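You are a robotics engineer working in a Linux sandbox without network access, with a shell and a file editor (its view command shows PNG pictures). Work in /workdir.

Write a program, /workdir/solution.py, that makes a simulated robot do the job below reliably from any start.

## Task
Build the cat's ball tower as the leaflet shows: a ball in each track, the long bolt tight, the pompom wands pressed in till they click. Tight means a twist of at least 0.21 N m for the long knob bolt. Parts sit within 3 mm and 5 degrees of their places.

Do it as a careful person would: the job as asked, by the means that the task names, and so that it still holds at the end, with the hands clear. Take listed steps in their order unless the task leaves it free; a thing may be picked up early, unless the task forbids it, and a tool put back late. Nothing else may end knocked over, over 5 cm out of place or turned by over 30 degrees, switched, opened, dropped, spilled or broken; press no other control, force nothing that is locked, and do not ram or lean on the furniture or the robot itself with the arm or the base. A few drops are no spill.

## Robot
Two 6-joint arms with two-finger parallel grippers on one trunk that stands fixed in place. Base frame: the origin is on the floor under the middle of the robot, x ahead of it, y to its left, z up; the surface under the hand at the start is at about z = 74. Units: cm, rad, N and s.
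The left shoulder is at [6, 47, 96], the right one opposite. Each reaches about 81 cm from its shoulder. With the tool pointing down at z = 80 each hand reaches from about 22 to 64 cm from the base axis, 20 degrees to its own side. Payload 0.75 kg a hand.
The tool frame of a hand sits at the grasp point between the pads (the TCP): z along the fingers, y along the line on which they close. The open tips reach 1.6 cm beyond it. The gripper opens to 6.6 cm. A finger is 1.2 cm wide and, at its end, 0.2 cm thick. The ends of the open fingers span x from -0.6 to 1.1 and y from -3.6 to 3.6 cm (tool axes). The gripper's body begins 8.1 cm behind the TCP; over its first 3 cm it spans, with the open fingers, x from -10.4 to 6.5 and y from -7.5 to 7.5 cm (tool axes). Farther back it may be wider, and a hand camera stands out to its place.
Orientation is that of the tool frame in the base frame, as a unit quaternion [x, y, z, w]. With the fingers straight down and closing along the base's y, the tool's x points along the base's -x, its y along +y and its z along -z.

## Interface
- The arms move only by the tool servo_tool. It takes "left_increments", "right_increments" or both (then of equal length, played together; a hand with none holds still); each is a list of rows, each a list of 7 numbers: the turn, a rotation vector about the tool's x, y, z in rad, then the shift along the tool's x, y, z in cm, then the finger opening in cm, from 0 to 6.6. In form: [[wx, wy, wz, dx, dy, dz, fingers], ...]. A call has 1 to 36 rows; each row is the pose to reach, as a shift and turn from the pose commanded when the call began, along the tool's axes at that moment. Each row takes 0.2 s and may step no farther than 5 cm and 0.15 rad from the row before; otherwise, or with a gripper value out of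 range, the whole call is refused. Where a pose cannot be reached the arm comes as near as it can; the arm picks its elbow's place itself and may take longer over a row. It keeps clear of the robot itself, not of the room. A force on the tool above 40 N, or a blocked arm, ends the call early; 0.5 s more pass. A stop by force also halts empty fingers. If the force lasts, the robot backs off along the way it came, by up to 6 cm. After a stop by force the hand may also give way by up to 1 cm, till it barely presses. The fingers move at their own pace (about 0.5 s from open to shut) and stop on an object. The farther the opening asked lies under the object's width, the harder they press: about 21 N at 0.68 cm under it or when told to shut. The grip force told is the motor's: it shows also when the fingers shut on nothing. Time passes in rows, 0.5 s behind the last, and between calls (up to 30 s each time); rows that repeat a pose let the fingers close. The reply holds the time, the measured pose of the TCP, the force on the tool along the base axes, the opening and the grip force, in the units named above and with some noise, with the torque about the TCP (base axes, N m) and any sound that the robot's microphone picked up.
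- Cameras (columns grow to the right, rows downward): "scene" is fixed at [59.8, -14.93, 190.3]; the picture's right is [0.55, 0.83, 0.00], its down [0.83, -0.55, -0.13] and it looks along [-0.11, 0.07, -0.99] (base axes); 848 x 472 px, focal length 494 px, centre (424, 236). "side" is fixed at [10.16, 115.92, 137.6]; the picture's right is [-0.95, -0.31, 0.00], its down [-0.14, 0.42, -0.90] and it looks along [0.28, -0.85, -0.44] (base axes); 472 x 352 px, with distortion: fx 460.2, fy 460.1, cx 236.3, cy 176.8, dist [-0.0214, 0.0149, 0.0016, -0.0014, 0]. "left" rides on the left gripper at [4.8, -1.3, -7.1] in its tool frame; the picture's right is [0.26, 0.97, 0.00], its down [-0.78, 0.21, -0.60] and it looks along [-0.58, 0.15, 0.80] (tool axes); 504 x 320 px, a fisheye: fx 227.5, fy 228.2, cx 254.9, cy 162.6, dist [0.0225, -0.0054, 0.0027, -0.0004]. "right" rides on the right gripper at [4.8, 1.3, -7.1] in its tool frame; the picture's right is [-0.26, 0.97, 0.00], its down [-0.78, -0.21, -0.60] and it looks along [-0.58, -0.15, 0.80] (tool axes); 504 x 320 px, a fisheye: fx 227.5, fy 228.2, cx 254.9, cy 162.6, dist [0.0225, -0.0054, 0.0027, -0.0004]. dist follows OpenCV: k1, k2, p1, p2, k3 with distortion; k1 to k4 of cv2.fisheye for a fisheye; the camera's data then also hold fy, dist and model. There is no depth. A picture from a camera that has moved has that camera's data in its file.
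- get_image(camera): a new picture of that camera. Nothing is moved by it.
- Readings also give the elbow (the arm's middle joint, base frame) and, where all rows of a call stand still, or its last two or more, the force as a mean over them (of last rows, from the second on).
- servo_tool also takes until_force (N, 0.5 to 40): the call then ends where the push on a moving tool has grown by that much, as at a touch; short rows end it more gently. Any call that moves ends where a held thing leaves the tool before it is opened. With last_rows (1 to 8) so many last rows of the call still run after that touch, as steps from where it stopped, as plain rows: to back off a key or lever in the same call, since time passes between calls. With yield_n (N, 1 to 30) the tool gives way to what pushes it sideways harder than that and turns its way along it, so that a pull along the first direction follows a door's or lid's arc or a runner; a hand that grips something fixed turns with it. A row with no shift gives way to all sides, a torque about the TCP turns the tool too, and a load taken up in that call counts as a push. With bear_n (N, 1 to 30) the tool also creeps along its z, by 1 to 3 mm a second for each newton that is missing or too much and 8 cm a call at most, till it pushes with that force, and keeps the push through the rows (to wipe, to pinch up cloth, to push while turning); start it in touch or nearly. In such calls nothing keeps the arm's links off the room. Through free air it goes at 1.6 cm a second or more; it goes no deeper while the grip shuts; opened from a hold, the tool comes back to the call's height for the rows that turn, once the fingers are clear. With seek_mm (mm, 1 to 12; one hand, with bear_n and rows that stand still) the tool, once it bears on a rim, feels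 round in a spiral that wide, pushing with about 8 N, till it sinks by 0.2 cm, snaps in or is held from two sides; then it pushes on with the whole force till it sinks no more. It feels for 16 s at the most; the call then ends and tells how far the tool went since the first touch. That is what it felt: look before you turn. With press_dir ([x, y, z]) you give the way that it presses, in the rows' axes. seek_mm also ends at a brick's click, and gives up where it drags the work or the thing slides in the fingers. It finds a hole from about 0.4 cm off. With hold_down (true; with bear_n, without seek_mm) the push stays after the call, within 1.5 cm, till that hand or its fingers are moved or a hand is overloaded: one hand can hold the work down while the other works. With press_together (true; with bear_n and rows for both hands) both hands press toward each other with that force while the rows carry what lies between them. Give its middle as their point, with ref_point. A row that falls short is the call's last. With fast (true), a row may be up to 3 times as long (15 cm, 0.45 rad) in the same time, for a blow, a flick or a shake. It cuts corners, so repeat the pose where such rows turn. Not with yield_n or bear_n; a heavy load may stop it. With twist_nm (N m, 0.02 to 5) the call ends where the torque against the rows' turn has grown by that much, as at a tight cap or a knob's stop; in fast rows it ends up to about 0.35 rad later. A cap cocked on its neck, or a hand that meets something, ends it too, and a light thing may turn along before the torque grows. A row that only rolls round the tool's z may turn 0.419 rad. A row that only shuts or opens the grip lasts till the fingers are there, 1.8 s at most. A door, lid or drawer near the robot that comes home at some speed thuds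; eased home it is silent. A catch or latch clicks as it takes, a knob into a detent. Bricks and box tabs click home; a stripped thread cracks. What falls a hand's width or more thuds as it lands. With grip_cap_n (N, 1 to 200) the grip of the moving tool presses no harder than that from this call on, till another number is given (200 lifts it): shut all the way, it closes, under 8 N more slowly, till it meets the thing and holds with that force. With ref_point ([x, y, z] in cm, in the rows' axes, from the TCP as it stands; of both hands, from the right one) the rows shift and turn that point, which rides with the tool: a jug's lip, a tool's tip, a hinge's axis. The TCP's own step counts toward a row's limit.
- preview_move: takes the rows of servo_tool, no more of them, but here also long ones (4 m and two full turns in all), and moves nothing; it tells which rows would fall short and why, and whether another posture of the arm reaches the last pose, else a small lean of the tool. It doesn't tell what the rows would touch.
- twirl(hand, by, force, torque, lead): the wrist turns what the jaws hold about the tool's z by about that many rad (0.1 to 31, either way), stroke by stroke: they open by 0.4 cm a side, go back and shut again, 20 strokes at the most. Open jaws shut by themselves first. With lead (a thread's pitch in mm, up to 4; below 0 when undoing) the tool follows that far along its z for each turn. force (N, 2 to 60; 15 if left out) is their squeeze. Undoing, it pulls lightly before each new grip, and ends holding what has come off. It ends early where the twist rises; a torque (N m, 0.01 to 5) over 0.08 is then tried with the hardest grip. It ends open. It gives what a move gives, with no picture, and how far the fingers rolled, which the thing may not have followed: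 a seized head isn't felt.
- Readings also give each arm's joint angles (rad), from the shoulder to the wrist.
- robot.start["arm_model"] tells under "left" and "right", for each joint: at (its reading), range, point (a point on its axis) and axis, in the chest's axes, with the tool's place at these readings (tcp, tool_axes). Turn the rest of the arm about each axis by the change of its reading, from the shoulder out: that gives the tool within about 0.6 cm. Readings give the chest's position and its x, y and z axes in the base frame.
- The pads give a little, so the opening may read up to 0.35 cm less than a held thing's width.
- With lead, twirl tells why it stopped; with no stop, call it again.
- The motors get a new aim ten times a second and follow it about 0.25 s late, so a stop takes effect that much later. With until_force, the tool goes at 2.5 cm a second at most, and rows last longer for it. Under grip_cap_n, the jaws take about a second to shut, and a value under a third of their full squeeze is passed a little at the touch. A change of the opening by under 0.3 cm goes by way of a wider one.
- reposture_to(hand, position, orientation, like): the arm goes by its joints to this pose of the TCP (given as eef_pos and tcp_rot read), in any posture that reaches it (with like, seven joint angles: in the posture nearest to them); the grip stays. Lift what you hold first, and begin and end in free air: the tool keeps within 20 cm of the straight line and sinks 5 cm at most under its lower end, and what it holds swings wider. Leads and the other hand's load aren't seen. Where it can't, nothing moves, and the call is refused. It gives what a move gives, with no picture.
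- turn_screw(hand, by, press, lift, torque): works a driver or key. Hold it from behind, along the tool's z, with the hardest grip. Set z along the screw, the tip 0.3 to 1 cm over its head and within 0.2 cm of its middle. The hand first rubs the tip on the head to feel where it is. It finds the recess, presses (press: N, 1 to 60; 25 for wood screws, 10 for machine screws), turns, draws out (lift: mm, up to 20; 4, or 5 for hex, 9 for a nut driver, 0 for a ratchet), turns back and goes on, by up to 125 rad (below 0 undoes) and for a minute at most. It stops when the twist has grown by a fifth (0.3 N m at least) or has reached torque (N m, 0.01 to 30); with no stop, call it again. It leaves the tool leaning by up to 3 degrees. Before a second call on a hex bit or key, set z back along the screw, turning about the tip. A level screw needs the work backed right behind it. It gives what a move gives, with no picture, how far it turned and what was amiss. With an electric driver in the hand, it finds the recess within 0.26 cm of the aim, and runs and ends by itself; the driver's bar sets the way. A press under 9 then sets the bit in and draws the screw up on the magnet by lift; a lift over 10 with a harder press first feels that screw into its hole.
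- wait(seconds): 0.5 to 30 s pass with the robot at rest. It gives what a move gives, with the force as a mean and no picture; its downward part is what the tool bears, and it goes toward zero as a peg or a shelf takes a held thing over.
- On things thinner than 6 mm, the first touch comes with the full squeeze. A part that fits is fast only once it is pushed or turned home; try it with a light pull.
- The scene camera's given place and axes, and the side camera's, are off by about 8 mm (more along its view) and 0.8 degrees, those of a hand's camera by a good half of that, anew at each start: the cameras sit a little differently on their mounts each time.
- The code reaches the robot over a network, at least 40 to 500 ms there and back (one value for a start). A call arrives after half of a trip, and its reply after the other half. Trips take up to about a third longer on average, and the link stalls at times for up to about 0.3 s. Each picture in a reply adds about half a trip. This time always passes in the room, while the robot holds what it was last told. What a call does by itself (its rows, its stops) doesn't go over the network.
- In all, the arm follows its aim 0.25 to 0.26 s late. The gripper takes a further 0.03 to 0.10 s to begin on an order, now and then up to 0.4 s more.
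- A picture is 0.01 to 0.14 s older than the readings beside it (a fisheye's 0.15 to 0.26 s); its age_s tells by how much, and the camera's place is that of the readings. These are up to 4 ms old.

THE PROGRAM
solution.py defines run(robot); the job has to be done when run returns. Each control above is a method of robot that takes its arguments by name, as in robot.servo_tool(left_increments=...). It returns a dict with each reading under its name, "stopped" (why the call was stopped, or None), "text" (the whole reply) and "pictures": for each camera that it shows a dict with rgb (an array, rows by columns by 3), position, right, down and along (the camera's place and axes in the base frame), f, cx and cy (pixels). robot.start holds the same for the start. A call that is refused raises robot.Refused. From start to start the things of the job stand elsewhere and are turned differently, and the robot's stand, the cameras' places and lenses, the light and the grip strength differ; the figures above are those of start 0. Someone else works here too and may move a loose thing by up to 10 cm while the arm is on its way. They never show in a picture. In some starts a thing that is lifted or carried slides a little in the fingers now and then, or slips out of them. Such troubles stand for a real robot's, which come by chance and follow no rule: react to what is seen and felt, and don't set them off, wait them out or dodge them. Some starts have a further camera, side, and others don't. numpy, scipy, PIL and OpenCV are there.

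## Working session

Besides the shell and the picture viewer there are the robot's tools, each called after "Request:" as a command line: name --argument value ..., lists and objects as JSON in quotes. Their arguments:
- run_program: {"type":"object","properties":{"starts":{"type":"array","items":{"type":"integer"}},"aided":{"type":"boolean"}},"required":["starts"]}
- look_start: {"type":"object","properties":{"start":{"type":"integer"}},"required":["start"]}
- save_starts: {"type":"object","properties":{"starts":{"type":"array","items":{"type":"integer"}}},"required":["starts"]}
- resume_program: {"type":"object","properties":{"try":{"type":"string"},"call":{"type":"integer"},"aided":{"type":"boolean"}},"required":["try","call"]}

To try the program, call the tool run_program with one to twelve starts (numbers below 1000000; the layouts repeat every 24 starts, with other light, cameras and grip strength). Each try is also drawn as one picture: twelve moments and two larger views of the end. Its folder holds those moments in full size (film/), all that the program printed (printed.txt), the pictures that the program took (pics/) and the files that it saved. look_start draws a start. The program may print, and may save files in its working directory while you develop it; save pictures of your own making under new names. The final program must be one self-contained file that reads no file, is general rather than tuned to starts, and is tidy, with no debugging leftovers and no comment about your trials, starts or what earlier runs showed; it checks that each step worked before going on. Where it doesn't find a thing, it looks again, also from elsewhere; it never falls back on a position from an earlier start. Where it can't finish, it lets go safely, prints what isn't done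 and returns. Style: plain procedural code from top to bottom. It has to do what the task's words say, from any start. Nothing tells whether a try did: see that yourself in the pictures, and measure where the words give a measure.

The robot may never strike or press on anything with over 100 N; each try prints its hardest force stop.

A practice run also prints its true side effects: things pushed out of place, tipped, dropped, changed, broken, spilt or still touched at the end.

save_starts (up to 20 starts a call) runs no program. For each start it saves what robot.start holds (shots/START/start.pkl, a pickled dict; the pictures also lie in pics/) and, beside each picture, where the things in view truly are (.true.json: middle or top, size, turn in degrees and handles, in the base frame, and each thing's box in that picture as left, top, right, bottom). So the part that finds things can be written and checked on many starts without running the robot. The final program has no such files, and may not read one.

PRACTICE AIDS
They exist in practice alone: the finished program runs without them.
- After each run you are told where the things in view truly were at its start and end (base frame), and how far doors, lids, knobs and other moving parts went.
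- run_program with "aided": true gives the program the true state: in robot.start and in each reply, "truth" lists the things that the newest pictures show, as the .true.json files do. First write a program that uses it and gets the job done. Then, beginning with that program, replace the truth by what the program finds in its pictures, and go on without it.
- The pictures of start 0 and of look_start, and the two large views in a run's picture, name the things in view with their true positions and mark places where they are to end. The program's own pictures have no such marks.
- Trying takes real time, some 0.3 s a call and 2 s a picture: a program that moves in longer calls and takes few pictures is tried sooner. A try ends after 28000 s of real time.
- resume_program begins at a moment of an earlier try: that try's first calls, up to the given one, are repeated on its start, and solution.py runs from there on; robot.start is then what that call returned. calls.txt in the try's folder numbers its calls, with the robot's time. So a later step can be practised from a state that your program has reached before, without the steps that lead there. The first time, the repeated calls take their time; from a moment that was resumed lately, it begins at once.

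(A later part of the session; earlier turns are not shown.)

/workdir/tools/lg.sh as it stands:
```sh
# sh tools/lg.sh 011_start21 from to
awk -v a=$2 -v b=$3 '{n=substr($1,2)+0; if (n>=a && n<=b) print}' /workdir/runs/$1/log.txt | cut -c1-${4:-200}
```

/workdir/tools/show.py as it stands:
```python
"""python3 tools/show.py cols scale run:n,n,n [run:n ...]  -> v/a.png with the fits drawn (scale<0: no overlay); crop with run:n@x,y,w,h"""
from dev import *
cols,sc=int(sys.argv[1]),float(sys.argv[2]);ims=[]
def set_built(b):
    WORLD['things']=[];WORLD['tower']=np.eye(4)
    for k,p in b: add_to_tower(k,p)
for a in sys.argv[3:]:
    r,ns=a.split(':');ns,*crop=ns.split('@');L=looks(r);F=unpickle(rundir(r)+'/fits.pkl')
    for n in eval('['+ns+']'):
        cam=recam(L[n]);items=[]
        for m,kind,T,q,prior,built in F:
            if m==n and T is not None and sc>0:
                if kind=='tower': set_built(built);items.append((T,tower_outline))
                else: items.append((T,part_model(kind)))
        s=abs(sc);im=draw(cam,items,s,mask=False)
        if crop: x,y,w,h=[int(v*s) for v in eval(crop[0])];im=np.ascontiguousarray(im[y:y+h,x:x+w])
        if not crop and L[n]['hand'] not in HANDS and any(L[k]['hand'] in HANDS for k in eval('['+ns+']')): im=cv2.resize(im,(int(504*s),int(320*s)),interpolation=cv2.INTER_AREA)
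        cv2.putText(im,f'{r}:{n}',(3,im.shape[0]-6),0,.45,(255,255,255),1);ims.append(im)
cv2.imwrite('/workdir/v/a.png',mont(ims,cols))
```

View /workdir/v/a.png

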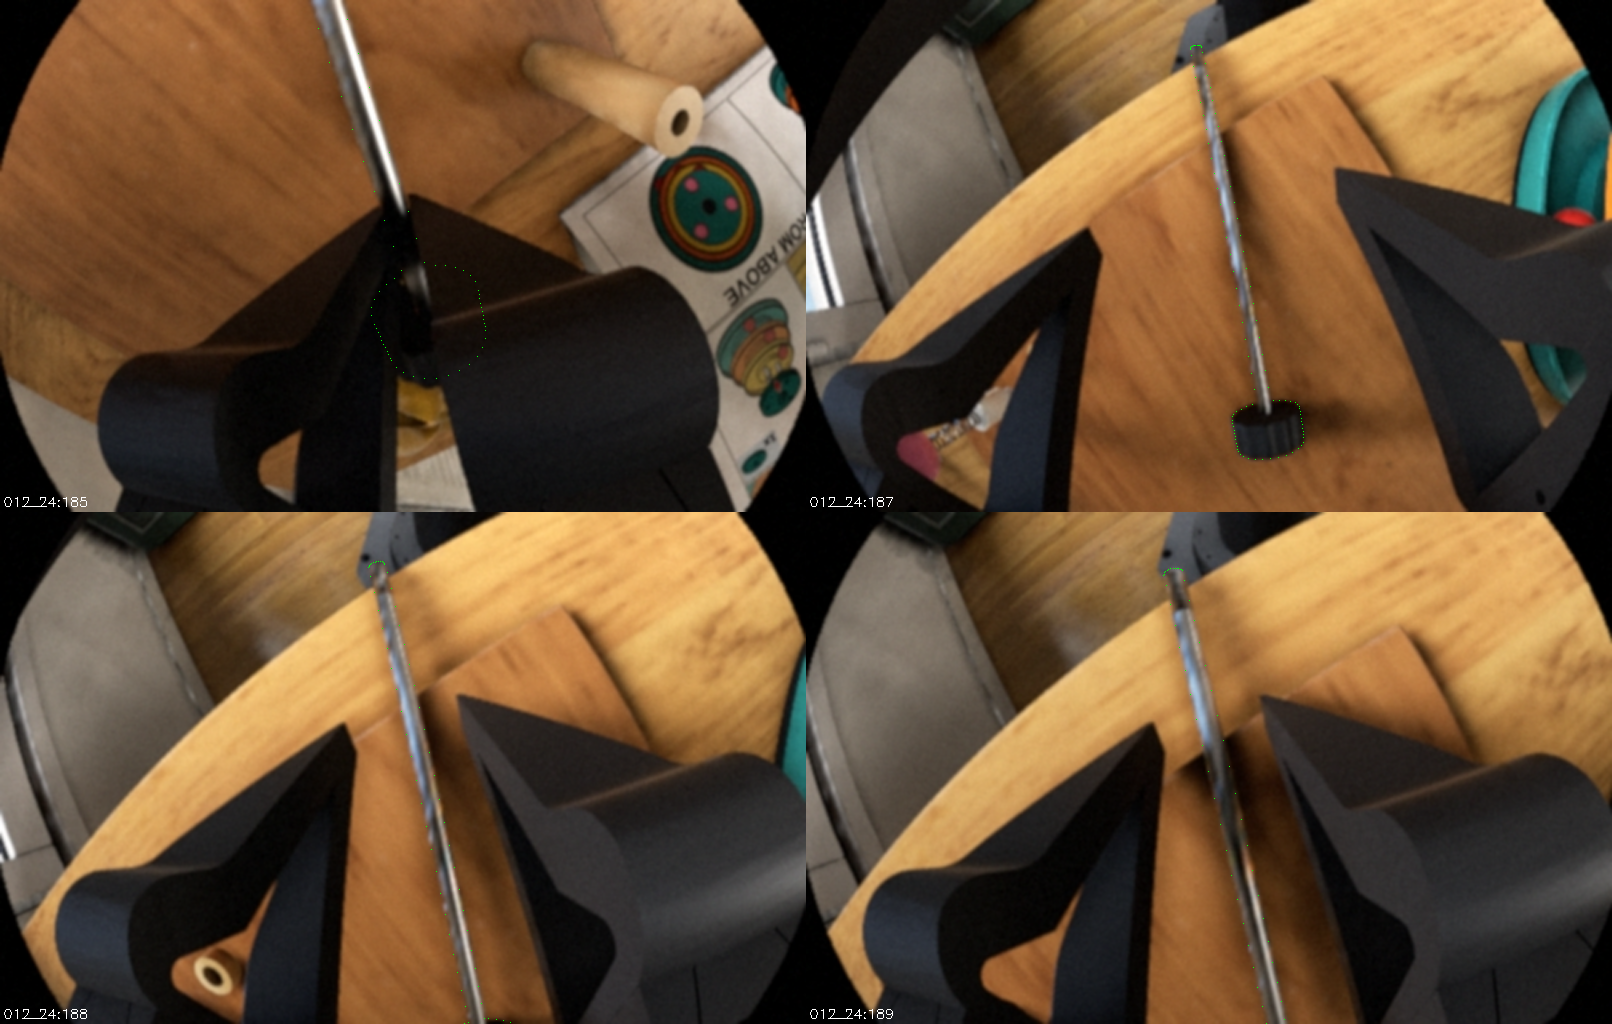

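```bash
cd /workdir; sh tools/lg.sh 012_start44 596 700 190 | grep -v trim
```

```text
[596 990s] look 157 left
[596 990s]   fit tower q 0.83 [53.03 -0.94 76.65] axis [0. 0. 1.] [ 0.    0.01 -0.   -0.    0.    0.  ]
[596 990s]   fit roof q 0.91 [ 0.06  0.01 15.23] axis [0. 0. 1.] [ 0.06  0.01  0.03 -0.1   0.2   1.08]
[596 990s]   fit roof q 0.91 [ 0.07  0.06 15.27] axis [ 0. -0.  1.] [ 0.07  0.06 -0.83  0.05  0.14  1.13]
[596 990s] seat roof [0.07 0.06 0.07] 0.12 0.15 0.91
[596 990s] STATE 15
[599 999s] look 158 scene
[599 999s]   fit tower q 0.92 [52.63 -0.85 76.19] axis [0.01 0.01 1.  ] 
[599 999s] survey {'base': [], 'wide': [], 'narrow': [], 'roof': [], 'ball': [], 'wand': [93, 90, 86], 'bolt': [94], 'post': []} 0
[599 999s] pick bolt right [ 45.78 -31.64  76.02] 3.69 lean 52.0 z -14.3 lying
[601 1005s] look 159 right
[601 1005s]   fit bolt q 0.68 [ 45.7  -31.84  77.05] axis [-0.    1.    0.09] [-0.08 -0.45  1.03  1.99  0.01 -0.07]
[601 1005s]   fit bolt q 0.68 [ 45.7  -31.84  77.05] axis [-0.    1.    0.09] [-0.08 -0.2   1.03  1.99  0.01 -0.07]
[601 1005s]   fit bolt q 0.68 [ 45.7  -31.86  77.08] axis [-0.    1.    0.09] [-0.13 -0.43  0.71  0.91 -0.07  0.48]
[603 1008s] look 160 right
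[603 1008s]   fit bolt q 0.62 [ 45.62 -31.88  76.82] axis [-0.    1.    0.09] [-0.08 -0.02 -0.26  0.08  0.    0.09]
[605 1010s] look 161 right
[605 1010s]   fit bolt q 0.56 [ 45.41 -32.    76.61] axis [-0.02  1.    0.09] [-0.21 -0.12 -0.21 -0.04 -0.01  0.79]
[608 1015s] gap bolt 0.27
[610 1017s] look 162 right
[610 1017s]   fit bolt q 0.5 [ 45.36 -31.92  82.11] axis [-0.01  1.    0.1 ] [ 0.02  0.12  0.61  0.29 -0.02  0.22]
[610 1017s]   grip [ -0.63  -0.08 -14.52] [-0.79  0.   -0.62]
[610 1017s] placing 2.31
[610 1017s] route right 119 0.48
[613 1028s] look 163 right
[613 1028s]   fit bolt q 0.51 [ 53.06  -1.27 116.37] axis [0.05 0.03 1.  ] [ 0.54  0.2   0.38 -1.47  3.54 -0.02]
[613 1028s]   grip [ -1.05  -0.05 -14.86] [-0.83  0.   -0.56]
[613 1028s]   fit tower q 0.9 [52.25 -0.06 77.24] axis [-0. -0.  1.] [-0.3   1.02  0.44  0.08 -0.27 -2.16]
[613 1028s]   tilt right [-0.33  0.22 -0.  ]
[613 1028s]    part bolt foot [-0.04 -1.73 20.47] axis [3.31 1.83] yaw -38.26 F [0.9 0.9 3.9]
[616 1032s] look 164 right
[616 1032s]   fit bolt q 0.75 [ 50.83  -0.47 112.89] axis [-0.07 -0.02  1.  ] [-1.26 -0.4   0.01  1.03 -3.7  -0.01]
[616 1032s]   grip [ -1.36  -0.04 -15.  ] [-0.79  0.   -0.62]
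[616 1032s]   fit tower q 0.91 [52.18  0.13 77.06] axis [-0.   -0.02  1.  ] [ 0.05  0.21 -0.18  1.38 -0.17  1.58]
[616 1032s]   tilt right [-1.72  0.38 -0.  ]
[616 1032s]    part bolt foot [-0.05  0.21 17.18] axis [-3.68  0.19] yaw -41.71 F [-1.  -2.1  2.9]
[619 1037s] look 165 right
[619 1037s]   fit bolt q 0.82 [ 54.44   0.2  112.97] axis [0.13 0.03 0.99] [ 2.14  0.78 -0.09 -2.59  6.89  0.1 ]
[619 1037s]   grip [ -1.01  -0.03 -14.92] [-0.86  0.   -0.51]
[619 1037s]   fit tower q 0.91 [52.2  -0.45 77.09] axis [-0.  0.  1.] [ 0.08 -0.04  0.03 -0.01 -0.07 -0.35]
[619 1037s]   tilt right [-1.71  0.45 -0.  ]
[619 1037s]    part bolt foot [-0.12  0.   17.34] axis [7.36 2.05] yaw -40.05 F [0.2 1.3 2.2]
[621 1040s] look 166 right
[621 1040s]   fit bolt q 0.76 [ 52.05  -0.56 113.06] axis [-0.01 -0.01  1.  ] [-0.13 -0.05  0.02  0.04 -0.32 -0.  ]
[621 1040s]   grip [ -1.07  -0.03 -14.94] [-0.86  0.   -0.52]
[621 1040s]   fit tower q 0.88 [51.99 -0.38 76.99] axis [ 0. -0.  1.] [-0.18  0.07 -0.11  0.01  0.12  0.23]
[621 1040s]   tilt right [-1.73  0.33 -0.  ]
[621 1040s]    part bolt foot [ 0.16 -0.06 17.38] axis [-0.54 -0.34] yaw -40.39 F [ 8.5 12.3 -2.9]
[639 1060s] lower 1.7/12.8 0.4/13.0 0.9/12.3 0.9/12.3 1.2/12.3 0.1/10.6 0.6/9.9 1.1/9.7 1.0/8.9 0.6/8.8 1.2/6.7 0.9/6.9 1.4/8.9 1.1/3.9 1.9/3.2 1.3/5.1 1.1/4.5 0.6/4.0
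[640 1060s] look 167 right
[640 1060s]   fit bolt q 0.67 [ 52.09  -1.23 112.19] axis [ 0.01 -0.04  1.  ] [-0.05 -0.01  0.06 -0.05 -0.06 -0.  ]
[640 1060s]   grip [ -1.11  -0.02 -15.  ] [-0.86  0.   -0.52]
[640 1060s]   fit tower q 0.9 [51.89 -0.45 76.99] axis [0. 0. 1.] [-0.14 -0.06  0.01 -0.07  0.28 -0.08]
[640 1060s]   tilt right [-1.66  0.05 -0.01]
[640 1060s]    part bolt foot [-0.03  0.04 16.51] axis [ 0.18 -2.64] yaw -38.55 F [ 8.   9.7 -1.8]
[640 1060s]   error [ 0.14  0.04 -0.  ]
[642 1063s] look 168 right
[642 1063s]   fit bolt q 0.78 [ 50.77  -1.75 113.81] axis [-0.07 -0.07  1.  ] [-1.17 -0.43 -0.16  1.39 -3.91 -0.21]
[642 1063s]   grip [ -1.27  -0.02 -14.99] [-0.82  0.   -0.58]
[642 1063s]   fit tower q 0.85 [52.06 -0.41 77.  ] axis [-0. -0.  1.] [ 0.07  0.01  0.01  0.03 -0.23  0.14]
[642 1063s]   tilt right [-1.69  0.28 -0.  ]
[642 1063s]    part bolt foot [ 0.    0.07 18.19] axis [-3.5  -4.26] yaw -38.94 F [ 2.3  0.8 -5.5]
[644 1066s] look 169 right
[644 1066s]   fit bolt q 0.7 [ 53.9    0.4  112.44] axis [0.13 0.05 0.99] [ 1.88  0.69 -0.22 -2.56  7.07 -0.01]
[644 1066s]   grip [ -1.22   0.   -14.75] [-0.88 -0.   -0.47]
[644 1066s]   fit tower q 0.87 [52.09 -0.46 77.06] axis [-0. -0.  1.] [ 0.12 -0.03  0.05  0.   -0.01 -0.1 ]
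[644 1066s]   tilt right [-1.69  0.29 -0.  ]
[644 1066s]    part bolt foot [-0.59 -0.03 16.86] axis [7.33 2.78] yaw -39.94 F [ -8.6 -11.6  -1.6]
[646 1070s] look 170 right
[646 1070s]   fit bolt q 0.75 [ 50.25  -1.19 112.93] axis [-0.13 -0.05  0.99] [-2.03 -0.72 -0.09  2.62 -7.58 -0.05]
[646 1070s]   grip [ -1.28  -0.03 -14.99] [-0.81  0.   -0.59]
[646 1070s]   fit tower q 0.86 [51.88 -0.4  76.98] axis [ 0. -0.  1.] [-0.21  0.06 -0.07  0.04  0.11  0.59]
[646 1070s]   tilt right [-1.73  0.19 -0.01]
[646 1070s]    part bolt foot [ 0.81  0.16 17.44] axis [-7.67 -2.84] yaw -40.66 F [ 8.3 12.7 -2.6]
[648 1074s] look 171 right
[648 1074s]   fit bolt q 0.67 [ 51.17  -0.93 112.  ] axis [-0.07 -0.02  1.  ] [-1.   -0.38 -0.65  1.4  -3.89  0.  ]
[648 1074s]   grip [ -1.31  -0.02 -14.48] [-0.77  0.   -0.64]
[648 1074s]   fit tower q 0.89 [52.14 -0.48 77.07] axis [-0.  0.  1.] [ 0.22 -0.07  0.08 -0.   -0.15 -0.59]
[648 1074s]   tilt right [-1.73  0.33 -0.  ]
[648 1074s]    part bolt foot [ 0.35 -0.01 16.28] axis [-3.79 -1.38] yaw -39.38 F [ -8.7 -11.4  -1.7]
[650 1077s] lower 2.1/1.8 0.8/1.0 0.9/0.3
[651 1077s] look 172 right
[651 1077s]   fit bolt q 0.69 [ 52.47  -0.61 112.26] axis [ 0.02 -0.    1.  ] [ 1.02  0.37  0.39 -1.36  3.55  0.04]
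[651 1077s]   grip [ -1.2   -0.03 -14.76] [-0.81  0.   -0.59]
[651 1077s]   fit tower q 0.91 [52.14 -0.49 77.09] axis [0. 0. 1.] [ 0.05 -0.01  0.02 -0.03  0.   -0.29]
[651 1077s]   tilt right [-1.69  0.33 -0.  ]
[651 1077s]    part bolt foot [ 0.01 -0.08 16.47] axis [ 0.98 -0.19] yaw -39.79 F [-6.3 -8.6 -0.3]
[651 1077s]   error [ 0.13  0.03 -0.  ]
[653 1080s] look 173 right
[653 1080s]   fit bolt q 0.75 [ 54.6    0.04 114.28] axis [0.14 0.04 0.99] [ 2.07  0.72  0.08 -2.49  6.87  0.1 ]
[653 1080s]   grip [ -0.92  -0.03 -14.88] [-0.88  0.   -0.48]
[653 1080s]   fit tower q 0.88 [52.13 -0.5  77.03] axis [-0.  0.  1.] [-0.01 -0.03 -0.06 -0.02 -0.15  0.12]
[653 1080s]   tilt right [-1.68  0.48 -0.  ]
[653 1080s]    part bolt foot [-0.07 -0.14 18.74] axis [8.07 2.17] yaw -40.31 F [ 0.7  0.1 -6.7]
[655 1083s] look 174 right
[655 1083s]   fit bolt q 0.76 [ 49.82  -1.14 112.68] axis [-0.13 -0.05  0.99] [-2.23 -0.79 -0.31  2.6  -7.67 -0.06]
[655 1083s]   grip [ -1.18  -0.03 -14.89] [-0.8  0.  -0.6]
[655 1083s]   fit tower q 0.85 [51.85 -0.41 76.96] axis [0.01 0.   1.  ] [-0.22  0.09 -0.07  0.    0.3   0.39]
[655 1083s]   tilt right [-1.68  0.17 -0.01]
[655 1083s]    part bolt foot [ 0.35  0.21 17.21] axis [-7.87 -2.89] yaw -40.01 F [ 7.8 12.7 -2.3]
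[657 1087s] look 175 right
[657 1087s]   fit bolt q 0.66 [ 54.24   0.2  112.3 ] axis [0.13 0.04 0.99] [ 1.97  0.69 -0.27 -2.52  7.09  0.01]
[657 1087s]   grip [ -1.03  -0.02 -14.62] [-0.87 -0.   -0.49]
[657 1087s]   fit tower q 0.91 [52.21 -0.46 77.06] axis [-0. -0.  1.] [ 0.24 -0.05  0.11  0.02 -0.17 -0.37]
[657 1087s]   tilt right [-1.7   0.35 -0.  ]
[657 1087s]    part bolt foot [-0.31 -0.15 16.71] axis [7.47 2.59] yaw -40.02 F [ -8.1 -11.7  -2.1]
[659 1091s] look 176 right
[659 1091s]   fit bolt q 0.68 [ 49.93  -1.12 113.15] axis [-0.13 -0.05  0.99] [-2.31 -0.82  0.1   2.59 -7.44 -0.03]
[659 1091s]   grip [ -1.42  -0.02 -15.05] [-0.79  0.   -0.61]
[659 1091s]   fit tower q 0.86 [51.94 -0.42 77.01] axis [ 0. -0.  1.] [-0.21  0.05 -0.05  0.02  0.07  0.46]
[659 1091s]   tilt right [-1.72  0.27 -0.  ]
[659 1091s]    part bolt foot [ 0.35  0.2  17.61] axis [-7.35 -2.71] yaw -40.26 F [ 8.2 12.5 -2. ]
[677 1111s] lower 3.6/15.1 0.4/14.5 0.4/13.9 1.8/11.0 0.7/12.0 0.6/11.3 0.4/10.6 1.1/10.9 0.8/10.8 0.6/9.4 1.5/8.9 0.7/10.4 0.6/10.8 0.4/9.9 0.6/10.0 0.9/9.4 0.3/9.3 0.3/9.1
[678 1111s] look 177 right
[678 1111s]   fit bolt q 0.57 [ 52.44  -1.76 112.18] axis [ 0.02 -0.07  1.  ] [ 1.06  0.47 -0.46 -1.39  3.54  0.27]
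[678 1111s]   grip [ -1.27   0.01 -14.46] [-0.83 -0.   -0.55]
[678 1111s]   fit tower q 0.88 [51.97 -0.45 77.03] axis [0. 0. 1.] [ 0.01 -0.02  0.02 -0.03  0.17 -0.59]
[678 1111s]   tilt right [-1.69  0.11 -0.01]
[678 1111s]    part bolt foot [ 0.   -0.05 16.5 ] axis [ 1.16 -3.9 ] yaw -37.26 F [ 3.8  6.2 -1.4]
[678 1111s]   error [ 0.15  0.05 -0.  ]
[680 1114s] look 178 right
[680 1114s]   fit bolt q 0.69 [ 52.49  -1.85 114.39] axis [ 0.02 -0.07  1.  ] [ 0.07 -0.    0.46  0.02 -0.15 -0.01]
[680 1114s]   grip [ -1.16  -0.01 -14.92] [-0.83  0.   -0.55]
[680 1114s]   fit tower q 0.86 [52.13 -0.48 77.03] axis [-0. -0.  1.] [ 0.09 -0.04 -0.    0.01 -0.13 -0.11]
[680 1114s]   tilt right [-1.7   0.24 -0.  ]
[680 1114s]    part bolt foot [ 0.05 -0.05 18.71] axis [ 1.26 -4.02] yaw -37.17 F [ 0.2  1.1 -6.5]
[682 1116s] look 179 right
[682 1116s]   fit bolt q 0.8 [ 51.23  -0.77 112.6 ] axis [-0.07 -0.02  1.  ] [-1.01 -0.34 -0.18  1.18 -3.83 -0.02]
[682 1116s]   grip [ -1.19  -0.03 -14.86] [-0.79  0.   -0.61]
[682 1116s]   fit tower q 0.86 [52.09 -0.44 77.06] axis [-0. -0.  1.] [ 0.02  0.04  0.03  0.01 -0.01  0.36]
[682 1116s]   tilt right [-1.7   0.26 -0.  ]
[682 1116s]    part bolt foot [ 0.37  0.11 16.88] axis [-3.72 -1.36] yaw -40.34 F [ -6.1 -10.1   0.1]
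[684 1120s] look 180 right
[684 1120s]   fit bolt q 0.81 [ 53.29  -0.26 112.9 ] axis [0.06 0.02 1.  ] [ 0.96  0.35  0.09 -1.29  3.4   0.02]
[684 1120s]   grip [ -1.11  -0.02 -14.9 ] [-0.83  0.   -0.56]
[684 1120s]   fit tower q 0.9 [52.16 -0.47 77.05] axis [-0. -0.  1.] [ 0.08 -0.02 -0.01  0.05 -0.21 -0.21]
[684 1120s]   tilt right [-1.75  0.46 -0.  ]
[684 1120s]    part bolt foot [ 0.12 -0.08 17.18] axis [3.5  1.03] yaw -40.16 F [ -9.5 -11.8  -2.2]
[686 1123s] look 181 right
[686 1123s]   fit bolt q 0.69 [ 52.11  -0.33 113.2 ] axis [-0.01 -0.    1.  ] [ 0.    0.01 -0.02 -0.07 -0.1  -0.  ]
[686 1123s]   grip [ -1.09  -0.03 -14.88] [-0.83  0.   -0.56]
[686 1123s]   fit tower q 0.89 [52.03 -0.47 77.03] axis [0. 0. 1.] [-0.05  0.02 -0.03 -0.05  0.02  0.24]
[686 1123s]   tilt right [-1.7   0.44 -0.  ]
[686 1123s]    part bolt foot [ 0.2   0.18 17.47] axis [-0.41 -0.22] yaw -40.1 F [ 8.1 11.3 -1.2]
```

```bash
cd /workdir; python3 tools/show.py 3 2.2 012_44:161,162,163,166,167,177@130,0,250,200
```

```text
(no output)
```

View /workdir/v/a.png

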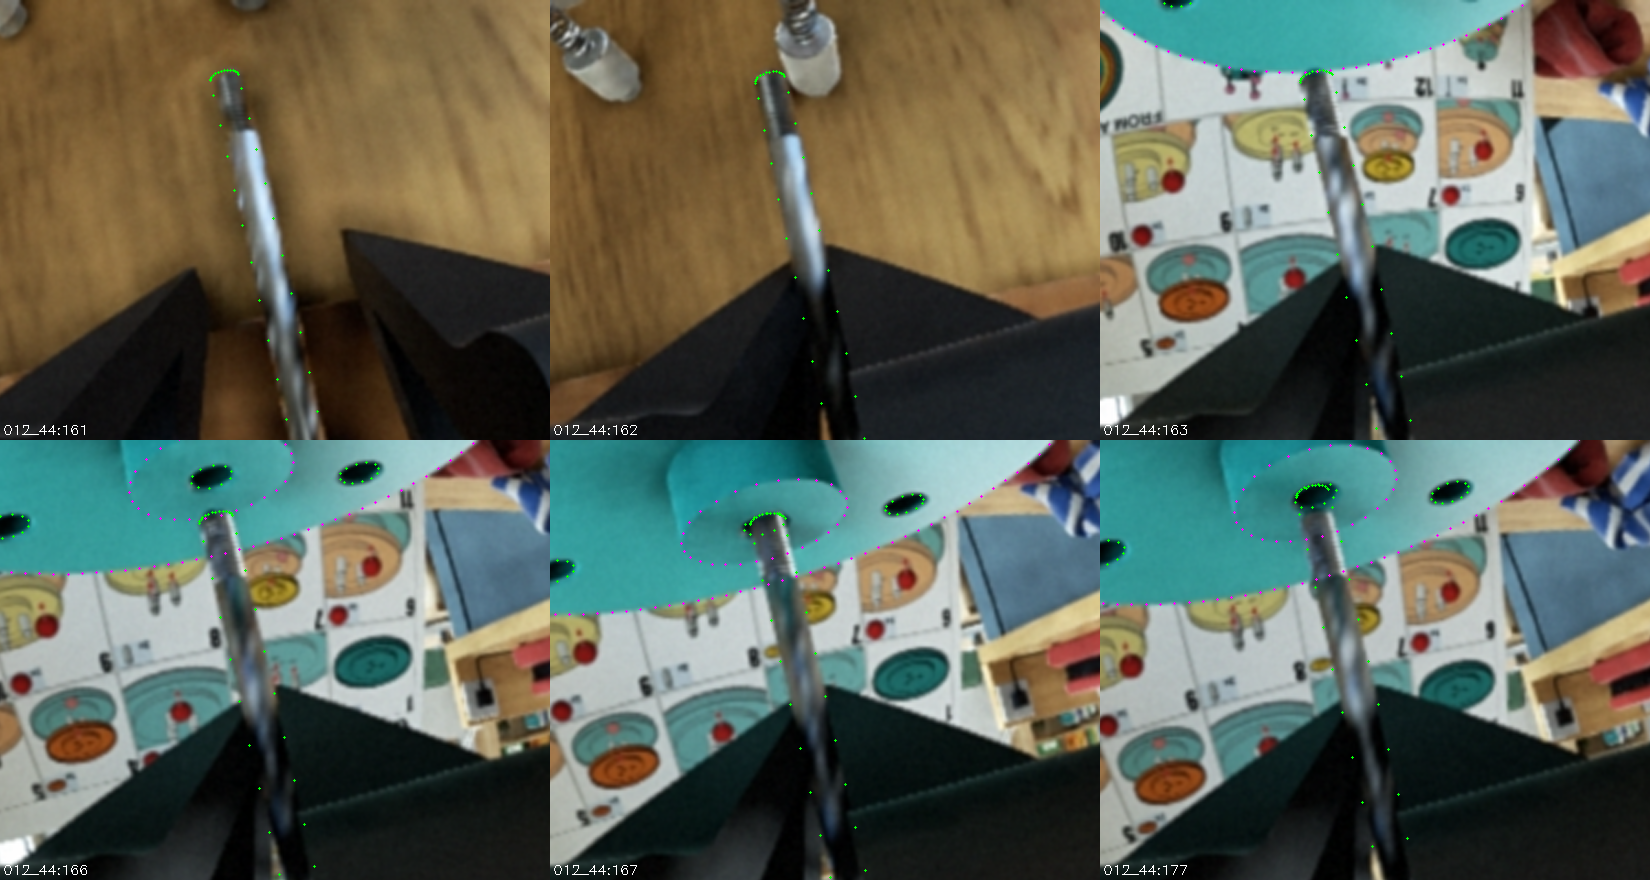

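```bash
cd /workdir; awk '/^def (watch_bolt|fit_bolt|see_bolt|view_bolt|feed|bolt)/,/^$/' src_bak011/h_fit.py; grep -n "bolt" src_bak011/e_plan.py; for r in runs/011_*; do echo $r $(grep -A400 "STATE 15" $r/log.txt | grep -E "TROUBLE|pick bolt|threaded|meeting" | cut -c1-90| tr '\n' '|'); done
```

```text
def watch_bolt(robot, hand, viewpoints=(None,)):
    """Measures with the other hand's camera where this hand's bolt is; only two viewpoints tell its distance."""
    def score(tilt):
        T = nudged(grip, np.r_[0, 0, 0, np.cross(grip[:3, 2], way) * tilt * DEG])
        scores = agreement(cams[-1], T, lambda eye: model(eye)[:1], steps * way) - 0.04 * length(steps) - 0.006 * abs(tilt)
        return shifted(T, steps[scores.argmax()] * way), scores.max()

def fit_bolt(robot, kind, place):
    """Feeds the bolt down through the middles of the discs, and lets it go just short of the thread in the base."""
    hand, goal = fetch(robot, kind, place)
    tip = goal[2, 3] + SHAPES[kind][0][1]
    mouths = [disc["place"][2, 3] + SHAPES[disc["kind"]][-1][2] - tip for disc in things("built") if disc["kind"] in DISCS][::-1]
    hover(robot, hand, goal, mouths[0] + 3.5)
    top = apply(WORLD["tower"], (tip + mouths[0]) * UP)
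    marks = top + np.vstack([np.linspace(0, 24, 12)[:, None] * UP, circle(-6 * UP, 9, 12, "", 0)[0]])
    busy = np.array([tool_for(hand, raised(goal, height)) for height in np.linspace(3, mouths[0] + 3.5, 5)])
    tools, costs = viewpoints(other(hand), marks, busy)
    ways = unit((tools @ ARMS[other(hand)]["mount"])[:, :2, 3] - top[:2])
    pairs = costs + costs[:, None] + 6 / (1.01 - (ways @ ways.T) ** 2)
    pair = list(tools[list(np.unravel_index(pairs.argmin(), pairs.shape))])
    watch_bolt(robot, hand, pair)
    for mouth in mouths:
        lowest = BOLT_RELEASE + (part_now(hand)[2, 3] - apply(inverse(ARMS[hand]["tower"]) @ ARMS[hand]["tool"], PINCH)[2])
        lowest = min(lowest, 2.0) if len(mouths) < 4 else lowest  # dev
        if mouth - 1 < lowest:
            break
        for attempt in range(5):
            steer(robot, hand, raised(goal, mouth + 0.7), 0.25)
            lower(robot, hand, shifted(goal, level(attempt * 2.4) * 0.25 * (attempt > 1) + (mouth - 1) * UP), 0.25)
            watch_bolt(robot, hand)
            if height_over(hand, goal) < mouth - 0.6:
                break
            glide(robot, hand, raised(ARMS[hand]["tool"], 1.8), 1.0)
            pair.reverse()
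            watch_bolt(robot, hand, pair)
        else:
            raise Trouble("the bolt does not go through the discs")
    steer(robot, hand, raised(goal, lowest), 0.25)
    let_go(robot, hand)
    return seated(other(hand), look(robot, other(hand)), kind, goal)

147:    if kind == "bolt":
176:    if kind == "bolt":
runs/011_start0
runs/011_start1
runs/011_start11
runs/011_start13
runs/011_start16
runs/011_start2
runs/011_start21
runs/011_start3
runs/011_start4
runs/011_start5
runs/011_start8
runs/011_start9
```

```bash
cd /workdir; cat src/c_vision.py
```

```text
# ---------------------------------------------------------------- cameras

def project(cam, points):
    x, y, z = np.moveaxis((np.asarray(points, float) - cam["T"][:3, 3]) @ cam["T"][:3, :3], -1, 0)
    if cam["model"] == "fisheye":
        r = np.maximum(np.hypot(x, y), 1e-9)
        t = np.arctan2(r, z)
        k, s = cam["dist"], np.minimum(t * t, 3.0)
        scale = t * (1 + s * (k[0] + s * (k[1] + s * (k[2] + s * k[3])))) / r
        a, b = x * scale, y * scale
    else:
        a, b = x / np.maximum(z, 1e-3), y / np.maximum(z, 1e-3)
        if cam["model"] == "radial":
            k1, k2, p1, p2, k3 = cam["dist"]
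            s = a * a + b * b
            g = 1 + s * (k1 + s * (k2 + s * k3))
            a, b = a * g + 2 * p1 * a * b + p2 * (s + 2 * a * a), b * g + p1 * (s + 2 * b * b) + 2 * p2 * a * b
    K = cam["K"]
    return np.stack([K[0, 0] * a + K[0, 2], K[1, 1] * b + K[1, 2]], -1)


def ray(cam, pixel):
    undistort = cv2.fisheye.undistortPoints if cam["model"] == "fisheye" else cv2.undistortPoints
    a, b = undistort(np.array([[pixel]], float), cam["K"], cam["dist"])[0, 0]
    return cam["T"][:3, :3] @ unit([a, b, 1.0])


def at_height(cam, pixel, z):
    eye, way = cam["T"][:3, 3], ray(cam, pixel)
    return eye + way * (z - eye[2]) / min(way[2], -1e-3)


def camera(picture):
    axes = np.array([picture["right"], picture["down"], picture["along"]], float).T
    K = np.array([[picture["f"], 0, picture["cx"]], [0, picture.get("fy", picture["f"]), picture["cy"]], [0, 0, 1]], float)
    rgb = np.asarray(picture["rgb"]).astype(np.float32)
    return {"T": pose(picture["position"], Rotation.from_matrix(axes).as_matrix()), "K": K,
            "dist": np.array(picture.get("dist", np.zeros(5)), float), "model": picture.get("model"),
            "rgb": cv2.GaussianBlur(rgb, (0, 0), 0.6), "free": np.ones(rgb.shape[:2], np.float32), "cues": {}}


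def sample(image, pixels):
    pixels = np.asarray(pixels, np.float32)
    flat = pixels.reshape(-1, pixels.shape[-2], 2)
    values = cv2.remap(image, flat[..., 0], flat[..., 1], cv2.INTER_LINEAR)
    return values.reshape(pixels.shape[:-1] + image.shape[2:])


def cue(cam, name):
    """A picture that is higher on one kind of surface than beside it, by about 1 or more."""
    if name not in cam["cues"]:
        r, g, b = np.moveaxis(cam["rgb"], -1, 0)
        total = r + g + b + 25
        if name == "teal":
            value = np.clip((g - r) / total, -0.1, 0.2) / 0.12
        elif name == "orange":
            value = np.maximum(1.5 * r - g - 0.5 * b - 1.5 * np.maximum(r + b - 2.5 * g, 0), 0) / total ** 0.5 / 1.6
        elif name == "yellow":
            value = (2 * g - b - r) / total / 0.1
        elif name == "red":
            value = np.maximum(r - g - 1.5 * np.maximum(g - b, 0), 0) / total / 0.15
        elif name == "pink":
            value = np.minimum(r - g, 1.5 * (b - g) + 0.3 * (r - g)) / total / 0.1
        elif name == "white":
            value = np.minimum(np.minimum(r, g), b) / (total + 40) / 0.07
        elif name == "steel":
            value = (cam["rgb"].min(2) + 10) / (cam["rgb"].max(2) + 30) / 0.2
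        elif name == "dark":
            value = -np.log(cam["rgb"].max(2) + 40) / 0.45
        elif name == "bright":
            value = np.log(total) / 0.15
        else:
            value = 0 * total
        cam["cues"][name] = value.astype(np.float32)
    return cam["cues"][name]


# ---------------------------------------------------------------- outlines
# An outline is a list of edges (points, tangents, outward directions, cue, farthest search in cm).

COLOURS = {"base": "teal", "wide": "orange", "narrow": "yellow", "roof": "teal"}


def circle(centre, radius, count, cue_name, reach):
    out = level(np.arange(count) * 2 * np.pi / count)
    return np.asarray(centre) + radius * out, np.cross(UP, out), out, cue_name, reach


def sphere_edge(centre, radius, eye, cue_name):
    distance = length(eye - centre)
    toward = (eye - centre) / distance
    out = level(np.arange(32) * np.pi / 16) @ swing(UP, toward).T
    sine = min(radius / distance, 0.99)
    return centre + radius * (sine * toward + np.sqrt(1 - sine ** 2) * out), np.cross(toward, out), out, cue_name, radius


def pierces(eye, points, cylinder, before=np.inf):
    """Which sight lines through the points meet the cylinder, up to so many times the point's distance."""
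    radius, bottom, top = cylinder
    way = points - eye
    a = np.maximum((way[:, :2] ** 2).sum(1), 1e-12)
    b = way[:, :2] @ eye[:2]
    square = b * b - a * (eye[:2] @ eye[:2] - radius ** 2)
    root = np.sqrt(np.maximum(square, 0))
    rise = np.where(np.abs(way[:, 2]) < 1e-9, 1e-9, way[:, 2])
    ends = np.sort([(bottom - eye[2]) / rise, (top - eye[2]) / rise], 0)
    enter = np.maximum(np.maximum((-b - root) / a, ends[0]), 0)
    return (square > 0) & (enter < np.minimum(np.minimum((-b + root) / a, ends[1]), before))


def only(edge, keep):
    return edge[0][keep], edge[1][keep], edge[2][keep], edge[3], edge[4]


def cylinder_edges(cylinder, others, eye, cue_name):
    """One of a part's cylinders: its share of the part's contour, and its edges inside that contour."""
    radius, bottom, top = cylinder
    count = 96 if radius > 3 else 28
    out = level(np.arange(count) * 2 * np.pi / count)
    side_seen = out @ eye > radius
    pieces = []
    for z, sign in ((top, 1), (bottom, -1)):
        end_seen = sign * (eye[2] - z) > 0
        rim = out[side_seen | end_seen]
        pieces.append((radius * rim + z * UP, np.cross(UP, rim), rim + sign * UP, (side_seen & end_seen)[side_seen | end_seen]))
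    if length(eye[:2]) > radius:
        count = int(min(24, max(2, (top - bottom) / (0.6 if radius > 3 else 0.15))))
        heights = bottom + (top - bottom) * (np.arange(count)[:, None] + 0.5) / count
        for sign in (-1, 1):
            limb = np.tile(level(bearing(eye) + sign * np.arccos(radius / length(eye[:2]))), (count, 1))
            pieces.append((radius * limb + heights * UP, np.tile(UP, (count, 1)), limb, np.zeros(count, bool)))
    points, tangents, outward, inner = (np.concatenate(part) for part in zip(*pieces))
    seen = np.ones(len(points), bool)
    for other in others:
        if other is not cylinder:
            seen &= ~pierces(eye, points, other, 0.999)
            inner |= pierces(eye, points, other)
    return [only((points, tangents, outward, cue_name, min(radius, 1.5)), seen & ~inner),
            only((points, tangents, outward, "any", 0.12), seen & inner)]


def hole_places(kind):
    return level(np.arange(3) * 2 * np.pi / 3) * (-WAND_RING if kind == "roof" else POST_RING)


def outline(kind, eye, holes=()):
    """The edges that a part shows to an eye, both in the part's own frame."""
    shape = SHAPES[kind]
    if kind == "ball":
        return [sphere_edge(np.zeros(3), BALL, eye, "red")]
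    if kind == "post":
        return [edge for cylinder in shape for edge in cylinder_edges(cylinder, shape, eye, "white")]
    if kind == "wand":
        pompom = sphere_edge(POMPOM_HEIGHT * UP, POMPOM, eye, "pink")
        return [edge for cylinder in shape[:2] for edge in cylinder_edges(cylinder, shape, eye, "white")] + [pompom]
    if kind == "bolt":
        return [cylinder_edges(cylinder, shape, eye, name)[0] for cylinder, name in zip(shape, ("steel", "dark"))]
    if kind == "knob":
        return cylinder_edges(shape[0], [], eye, "dark")
    if kind == "tube":
        return cylinder_edges(shape[0], [], eye, "bright") + [circle(0 * UP, 0.38, 10, "dark", 0.4)]
    radius, bottom, _ = shape[0]
    edges = cylinder_edges((radius, bottom + BEVEL, -BEVEL), shape[1:], eye, COLOURS[kind])[:1]
    if kind == "roof":
        radius, _, top = shape[1]
        edges += [circle(top * UP, radius, 28, "bright", 0.5), circle((top - 0.05) * UP, 0.38, 10, "dark", 0.4)]
    else:
        points, tangents, outward, *rest = circle(0 * UP, radius - RIM, 48, "bright", 0.2)
        edges += [circle(0 * UP, HUB[kind], 64, "bright", 0.8), circle(-0.05 * UP, 0.38, 10, "dark", 0.4),
                  (points, tangents, -outward, *rest)]
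    return edges + [circle(hole_places(kind)[i] - 0.05 * UP, 0.52, 12, "dark", 0.5) for i in holes]


def in_picture(cam, T, edge):
    """An edge's pixels, its outward normals there and the pixels per cm."""
    pixels = project(cam, apply(T, edge[0]))
    along = unit(project(cam, apply(T, edge[0] + 0.01 * edge[1])) - pixels)
    sight = edge[0] - apply(inverse(T), cam["T"][:3, 3])
    across = unit(np.cross(edge[1], sight))
    across *= np.sign((across * edge[2]).sum(1))[:, None]
    normals = np.stack([along[:, 1], -along[:, 0]], 1)
    scale = ((project(cam, apply(T, edge[0] + 0.01 * across)) - pixels) * normals).sum(1) / 0.01
    return pixels, normals * np.sign(scale)[:, None], np.abs(scale)


def edges_for(cam, T, model):
    return [edge for edge in model(apply(inverse(T), cam["T"][:3, 3])) if len(edge[0])]


def match(cam, T, model, shifts, width):
    """How well the outline sits on the picture, from -1 to 1, for each of these shifts of the part."""
    total, seen, count = 0.0, 0.0, 0
    for edge in edges_for(cam, T, model):
        if edge[3] == "any":
            continue
        if len(shifts) > 200:
            edge = only(edge, slice(None, None, 2))
        _, normals, scale = in_picture(cam, T, edge)
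        offset = normals * np.clip(scale * min(width, 0.6 * edge[4]), 1.3, 7)[:, None]
        pixels = project(cam, apply(T, edge[0]) + shifts[:, None])
        image = cue(cam, edge[3])
        free = (sample(cam["free"], pixels + offset) > 0.99) & (sample(cam["free"], pixels - offset) > 0.99)
        total = total + (free * np.clip(sample(image, pixels - offset) - sample(image, pixels + offset), -1, 1)).sum(1)
        seen = seen + free.sum(1)
        count += len(normals)
    return total / (seen + 0.1 * count + 1e-9)


def grid(span, step, heights=(0.0,)):
    line = np.arange(-round(span / step), round(span / step) + 1) * step
    return np.stack(np.meshgrid(line, line, heights), -1).reshape(-1, 3)


def search(cam, T, model, span, step, heights=(0.0,)):
    shifts = grid(span, step, heights)
    return shifted(T, shifts[match(cam, T, model, shifts, step).argmax()])


def edge_strength(cam, pixels, normals):
    """How steeply the colour changes along these normals, and how surely, from 0 to 1, an edge runs across them."""
    if "slopes" not in cam["cues"]:
        colour = cv2.GaussianBlur(cam["rgb"], (0, 0), 0.6) @ np.float32([[0.33, 1.2, 0.4], [0.33, -1.2, 0.4], [0.33, 0, -0.8]])
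        cam["cues"]["slopes"] = [cv2.Scharr(colour, cv2.CV_32F, *order, scale=1 / 32) for order in ((1, 0), (0, 1))]
    across, down = (sample(image, pixels) for image in cam["cues"]["slopes"])
    x, y = normals[..., :1], normals[..., 1:]
    steep = length(across * x + down * y)
    return steep, np.clip((1.2 * steep - 1.5 * length(down * x - across * y)) / (steep + 1.5), 0, 1)


def agreement(cam, T, model, shifts):
    """Like match, but only for exact hits, and whatever the colours on either side of the edges are."""
    total, seen = 0.0, 10.0
    for edge in edges_for(cam, T, model):
        pixels = project(cam, apply(T, edge[0]) + shifts[:, None])
        steep, straight = edge_strength(cam, pixels, in_picture(cam, T, edge)[1])
        free = sample(cam["free"], pixels) > 0.99
        total, seen = total + (free * straight * steep / (steep + 5)).sum(1), seen + free.sum(1)
    return total / seen


def find_edges(cam, T, model, reach, lenience):
    """For each outline point in view: the point, the pixel where its edge is, the normal and the edge's clearness.

    An edge that runs the right way but lacks the expected colours counts as much as the lenience says.
    """
    found = []
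    steps = np.arange(-reach - 1.5, reach + 1.51, 0.5)
    for edge in edges_for(cam, T, model):
        if edge[3] == "any" and not lenience:
            continue
        pixels, normals, scale = in_picture(cam, T, edge)
        line = pixels[:, None] + normals[:, None] * steps[:, None]
        inner, outer = line - 1.5 * normals[:, None], line + 1.5 * normals[:, None]
        free = (sample(cam["free"], inner) > 0.99) & (sample(cam["free"], outer) > 0.99)
        steep, straight = edge_strength(cam, line, normals[:, None])
        steep = ndimage.gaussian_filter1d(steep, 0.8, axis=1)
        image = cue(cam, edge[3])
        coloured = np.clip((sample(image, inner) - sample(image, outer)) * 2 - 0.3, 0, 1)
        clearness = straight * np.maximum(coloured, lenience) if lenience else coloured
        clearness = clearness * free * (steep == ndimage.maximum_filter1d(steep, 7, axis=1))
        clearness *= np.abs(steps) <= np.clip(scale * edge[4], 1.5, reach)[:, None]
        best = (clearness * (steep + 1) ** 0.2 * (1 - 0.35 * (steps / reach) ** 2))[:, 1:-1].argmax(1) + 1
        rows = np.arange(len(best))
        before, top, after = (steep[rows, best + k] for k in (-1, 0, 1))
        between_steps = np.clip(0.25 * (after - before) / np.maximum(2 * top - before - after, 1e-6), -0.25, 0.25)
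        hit = line[rows, best] + normals * between_steps[:, None]
        expected = np.full(len(rows), 0.5 if edge[3] == "any" else 1.0)
        found.append([part[free[:, len(steps) // 2]] for part in (edge[0], hit, normals, clearness[rows, best], expected)])
    return [np.concatenate(part) for part in zip(*found)]


def fit(cams, T, model, spread, prior=None, reaches=(8, 5, 3, 2), lenience=0.7):
    """Pulls a part's pose onto its edges in one picture or a list of them. Gives the pose and the share of edges met.

    The spread says how far the pose may stray from the prior: six deviations, or the inverse of their covariance.
    """
    cams = cams if isinstance(cams, list) else [cams]
    prior = T if prior is None else prior
    stiffness = np.diag(1 / np.asarray(spread, float) ** 2) if np.ndim(spread) == 1 else spread
    for reach in reaches:
        found = [find_edges(cam, T, model, reach, lenience) for cam in cams]
        if min(len(edges[0]) for edges in found) < 8:
            return T, 0.0
        for softness in (2.0, 1.3, 1.0, 1.0):
            system, pull, quality = stiffness, stiffness @ step_to(prior, T), 1.0
            for cam, (points, hits, normals, clearness, expected) in zip(cams, found):
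                world = apply(T, points)
                pixels = project(cam, world)
                miss = ((pixels - hits) * normals).sum(1)
                slope = ((project(cam, world + 0.01 * np.eye(3)[:, None]) - pixels) * normals).sum(2).T / 0.01
                jacobian = np.hstack([slope, np.cross(world - T[:3, 3], slope)])
                weight = clearness / (1 + (miss / ((0.4 + 0.25 * reach) * softness)) ** 2) ** 2 / (0.5 * reach) ** 2
                system, pull = system + jacobian.T @ (weight[:, None] * jacobian), pull + jacobian.T @ (weight * miss)
                met = np.minimum(clearness * (1 + lenience), 1) * (np.abs(miss) < 1.2)
                quality = min(quality, float(met.sum() / (expected.sum() + 3)))
            T = nudged(T, -np.linalg.solve(system, pull))
    return T, quality


def best_of(*fits):
    return max(fits, key=lambda pair: pair[1])


def turn_to_holes(cam, T, kind):
    """Turns a disc's pose about its axis, by 60 degrees at most, onto the holes in the picture."""
    angles = np.arange(-60, 60, 2) * DEG
    patch = np.vstack([0 * UP, 0.3 * level(np.arange(6) * np.pi / 3)])
    places = (hole_places(kind)[:, None] + patch).reshape(-1, 3)
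    pixels = project(cam, apply(T, np.array([places @ rot_z(a).T for a in angles])))
    dark, free = sample(cue(cam, "dark"), pixels), sample(cam["free"], pixels) > 0.99
    if not free.any():
        return T, 0.0
    score = ((dark - np.median(dark[free])) * free).mean(1)
    return T @ pose(R=rot_z(angles[score.argmax()])), float(score.max())


def fit_disc(cam, guess, kind, span):
    """A bare disc's pose from a rough guess."""
    def rings(eye):
        return outline(kind, eye)

    spread, best = [3, 3, 1.5, 5 * DEG, 5 * DEG, 1], (guess, 0.0)
    for step, height in ((0.5, 0), (1.0, 0), (0.5, -3), (0.5, 3)):
        if best[1] < 0.7:
            rough = search(cam, guess, rings, span + abs(height) / 2, step, height + step * np.array([-2, 0, 2]))
            T, darkness = turn_to_holes(cam, fit(cam, rough, rings, spread, reaches=(10, 6, 4, 3))[0], kind)
            T, quality = fit(cam, T, lambda eye: outline(kind, eye, range(3)), spread, reaches=(4, 2, 2))
            best = best_of(best, (T, quality * (darkness > 0.25)))
    return best


# ---------------------------------------------------------------- the fingers in the hand's camera

def nominal_mount(hand):
    side = 1 if hand == "right" else -1
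    axes = np.array([[-0.2559 * side, 0.9667, 0], [-0.7756, -0.2053 * side, -0.5969], [-0.577, -0.1528 * side, 0.8023]])
    return pose([4.83, 1.29 * side, -7.07], Rotation.from_matrix(axes.T).as_matrix())


def finger_edges(gap):
    corners = [((-2.16, 0.55, -3.76), (-0.25, 0.02, 1.6), (-1, -1, 0), 16),
               ((-0.25, 0.02, 1.6), (0.75, 0.02, 1.6), (0, -1, 1), 6),
               ((0.75, 0.2, 1.6), (1.64, 2.05, -2.76), (1, 1, 0), 12)]
    edges = []
    for side in (-1, 1):
        for start, end, outward, count in corners:
            mirror, way = np.array([1, side, 1]), np.subtract(end, start)
            points = start + way * np.linspace(0, 1, count + 2)[1:-1, None] + [0, gap / 2, 0]
            edges.append((points * mirror, np.tile(unit(way) * mirror, (count, 1)),
                          np.tile(outward * mirror, (count, 1)), "dark", 0.5))
    return edges


def find_mount(cam, hand, gap):
    """Where the camera really sits on the hand, from where it sees the fingers."""
    cam = dict(cam, T=nominal_mount(hand))
    edges = finger_edges(gap)
    T = search(cam, np.eye(4), lambda eye: edges, 1.5, 0.15, np.arange(-1.5, 1.81, 0.15))
    return inverse(fit(cam, T, lambda eye: edges, [1, 1, 1] + [0.3 * DEG] * 3)[0]) @ cam["T"]


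def cover(cam, points, margin=2):
    """Marks as hidden what lies behind the convex hull of these points."""
    hull = cv2.convexHull(np.round(np.clip(project(cam, points), -3000, 3000)).astype(np.int32))
    cv2.fillConvexPoly(cam["free"], hull, 0.0)
    if margin:
        cv2.polylines(cam["free"], [hull], True, 0.0, 2 * margin)


def cover_spheres(cam, spheres, margin):
    eye = cam["T"][:3, 3]
    for *centre, radius in spheres:
        if unit(centre - eye) @ cam["T"][:3, 2] > 0.2:
            cover(cam, sphere_edge(np.array(centre), radius + margin, eye, "")[0], 0)


def cover_part(cam, kind, T, margin=2):
    for radius, bottom, top in SHAPES[kind]:
        heights = np.linspace(bottom, top, 2 + int((top - bottom) / 3.5))
        rings = [apply(T, circle(z * UP, radius, 48, "", 0)[0]) for z in heights]
        for lower, upper in zip(rings, rings[1:]):
            cover(cam, np.vstack([lower, upper]), margin)


def cover_arm(cam, hand, margin):
    tool, gap = ARMS[hand]["tool"], ARMS[hand]["gap"]
    cover_spheres(cam, np.vstack([placed(tool, hand_spheres(gap)), link_spheres(hand, tool)]), margin)


def cover_fingers(cam, tool, gap):
    for side in (-1, 1):
        rings = [[(x, side * (gap / 2 + y), z) for x in np.linspace(x0, x1, 4) for y in np.linspace(y0, y1, 3)]
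                 for z, x0, x1, y0, y1 in FINGER]
        for near, far in zip(rings, rings[1:]):
            cover(cam, apply(tool, near + far), 1)
    rows, columns = np.indices(cam["free"].shape)
    cam["free"][np.hypot(columns - cam["K"][0, 2], rows - cam["K"][1, 2]) > 1.085 * cam["K"][0, 0]] = 0


def look(robot, hand):
    arm = ARMS[hand]
    cam = camera(listen(robot.get_image(camera=hand))["pictures"][hand])
    arm["tool"] = pose(arm["tool"][:3, 3], arm["tilt"] @ (cam["T"] @ inverse(nominal_mount(hand)))[:3, :3])
    cam["T"] = arm["tool"] @ arm["mount"]
    cover_fingers(cam, arm["tool"], arm["gap"])
    keep_look(cam, hand)  # dev
    return cam


def level_hand(hand, cam, T):
    """Corrects a hand's tilt, and its picture's, by a disc in it that lies level. Gives that disc's corrected pose."""
    arm, turn = ARMS[hand], swing(T[:3, 2], UP)
    T = inverse(cam["T"]) @ T
    arm["tilt"] = turn @ arm["tilt"]
    for name in ("tool", "command"):
        arm[name] = pose(arm[name][:3, 3], turn @ arm[name][:3, :3])
    cam["T"] = arm["tool"] @ arm["mount"]
    note("  tilt", hand, rotvec(arm["tilt"]) / DEG)  # dev
    return cam["T"] @ T
```

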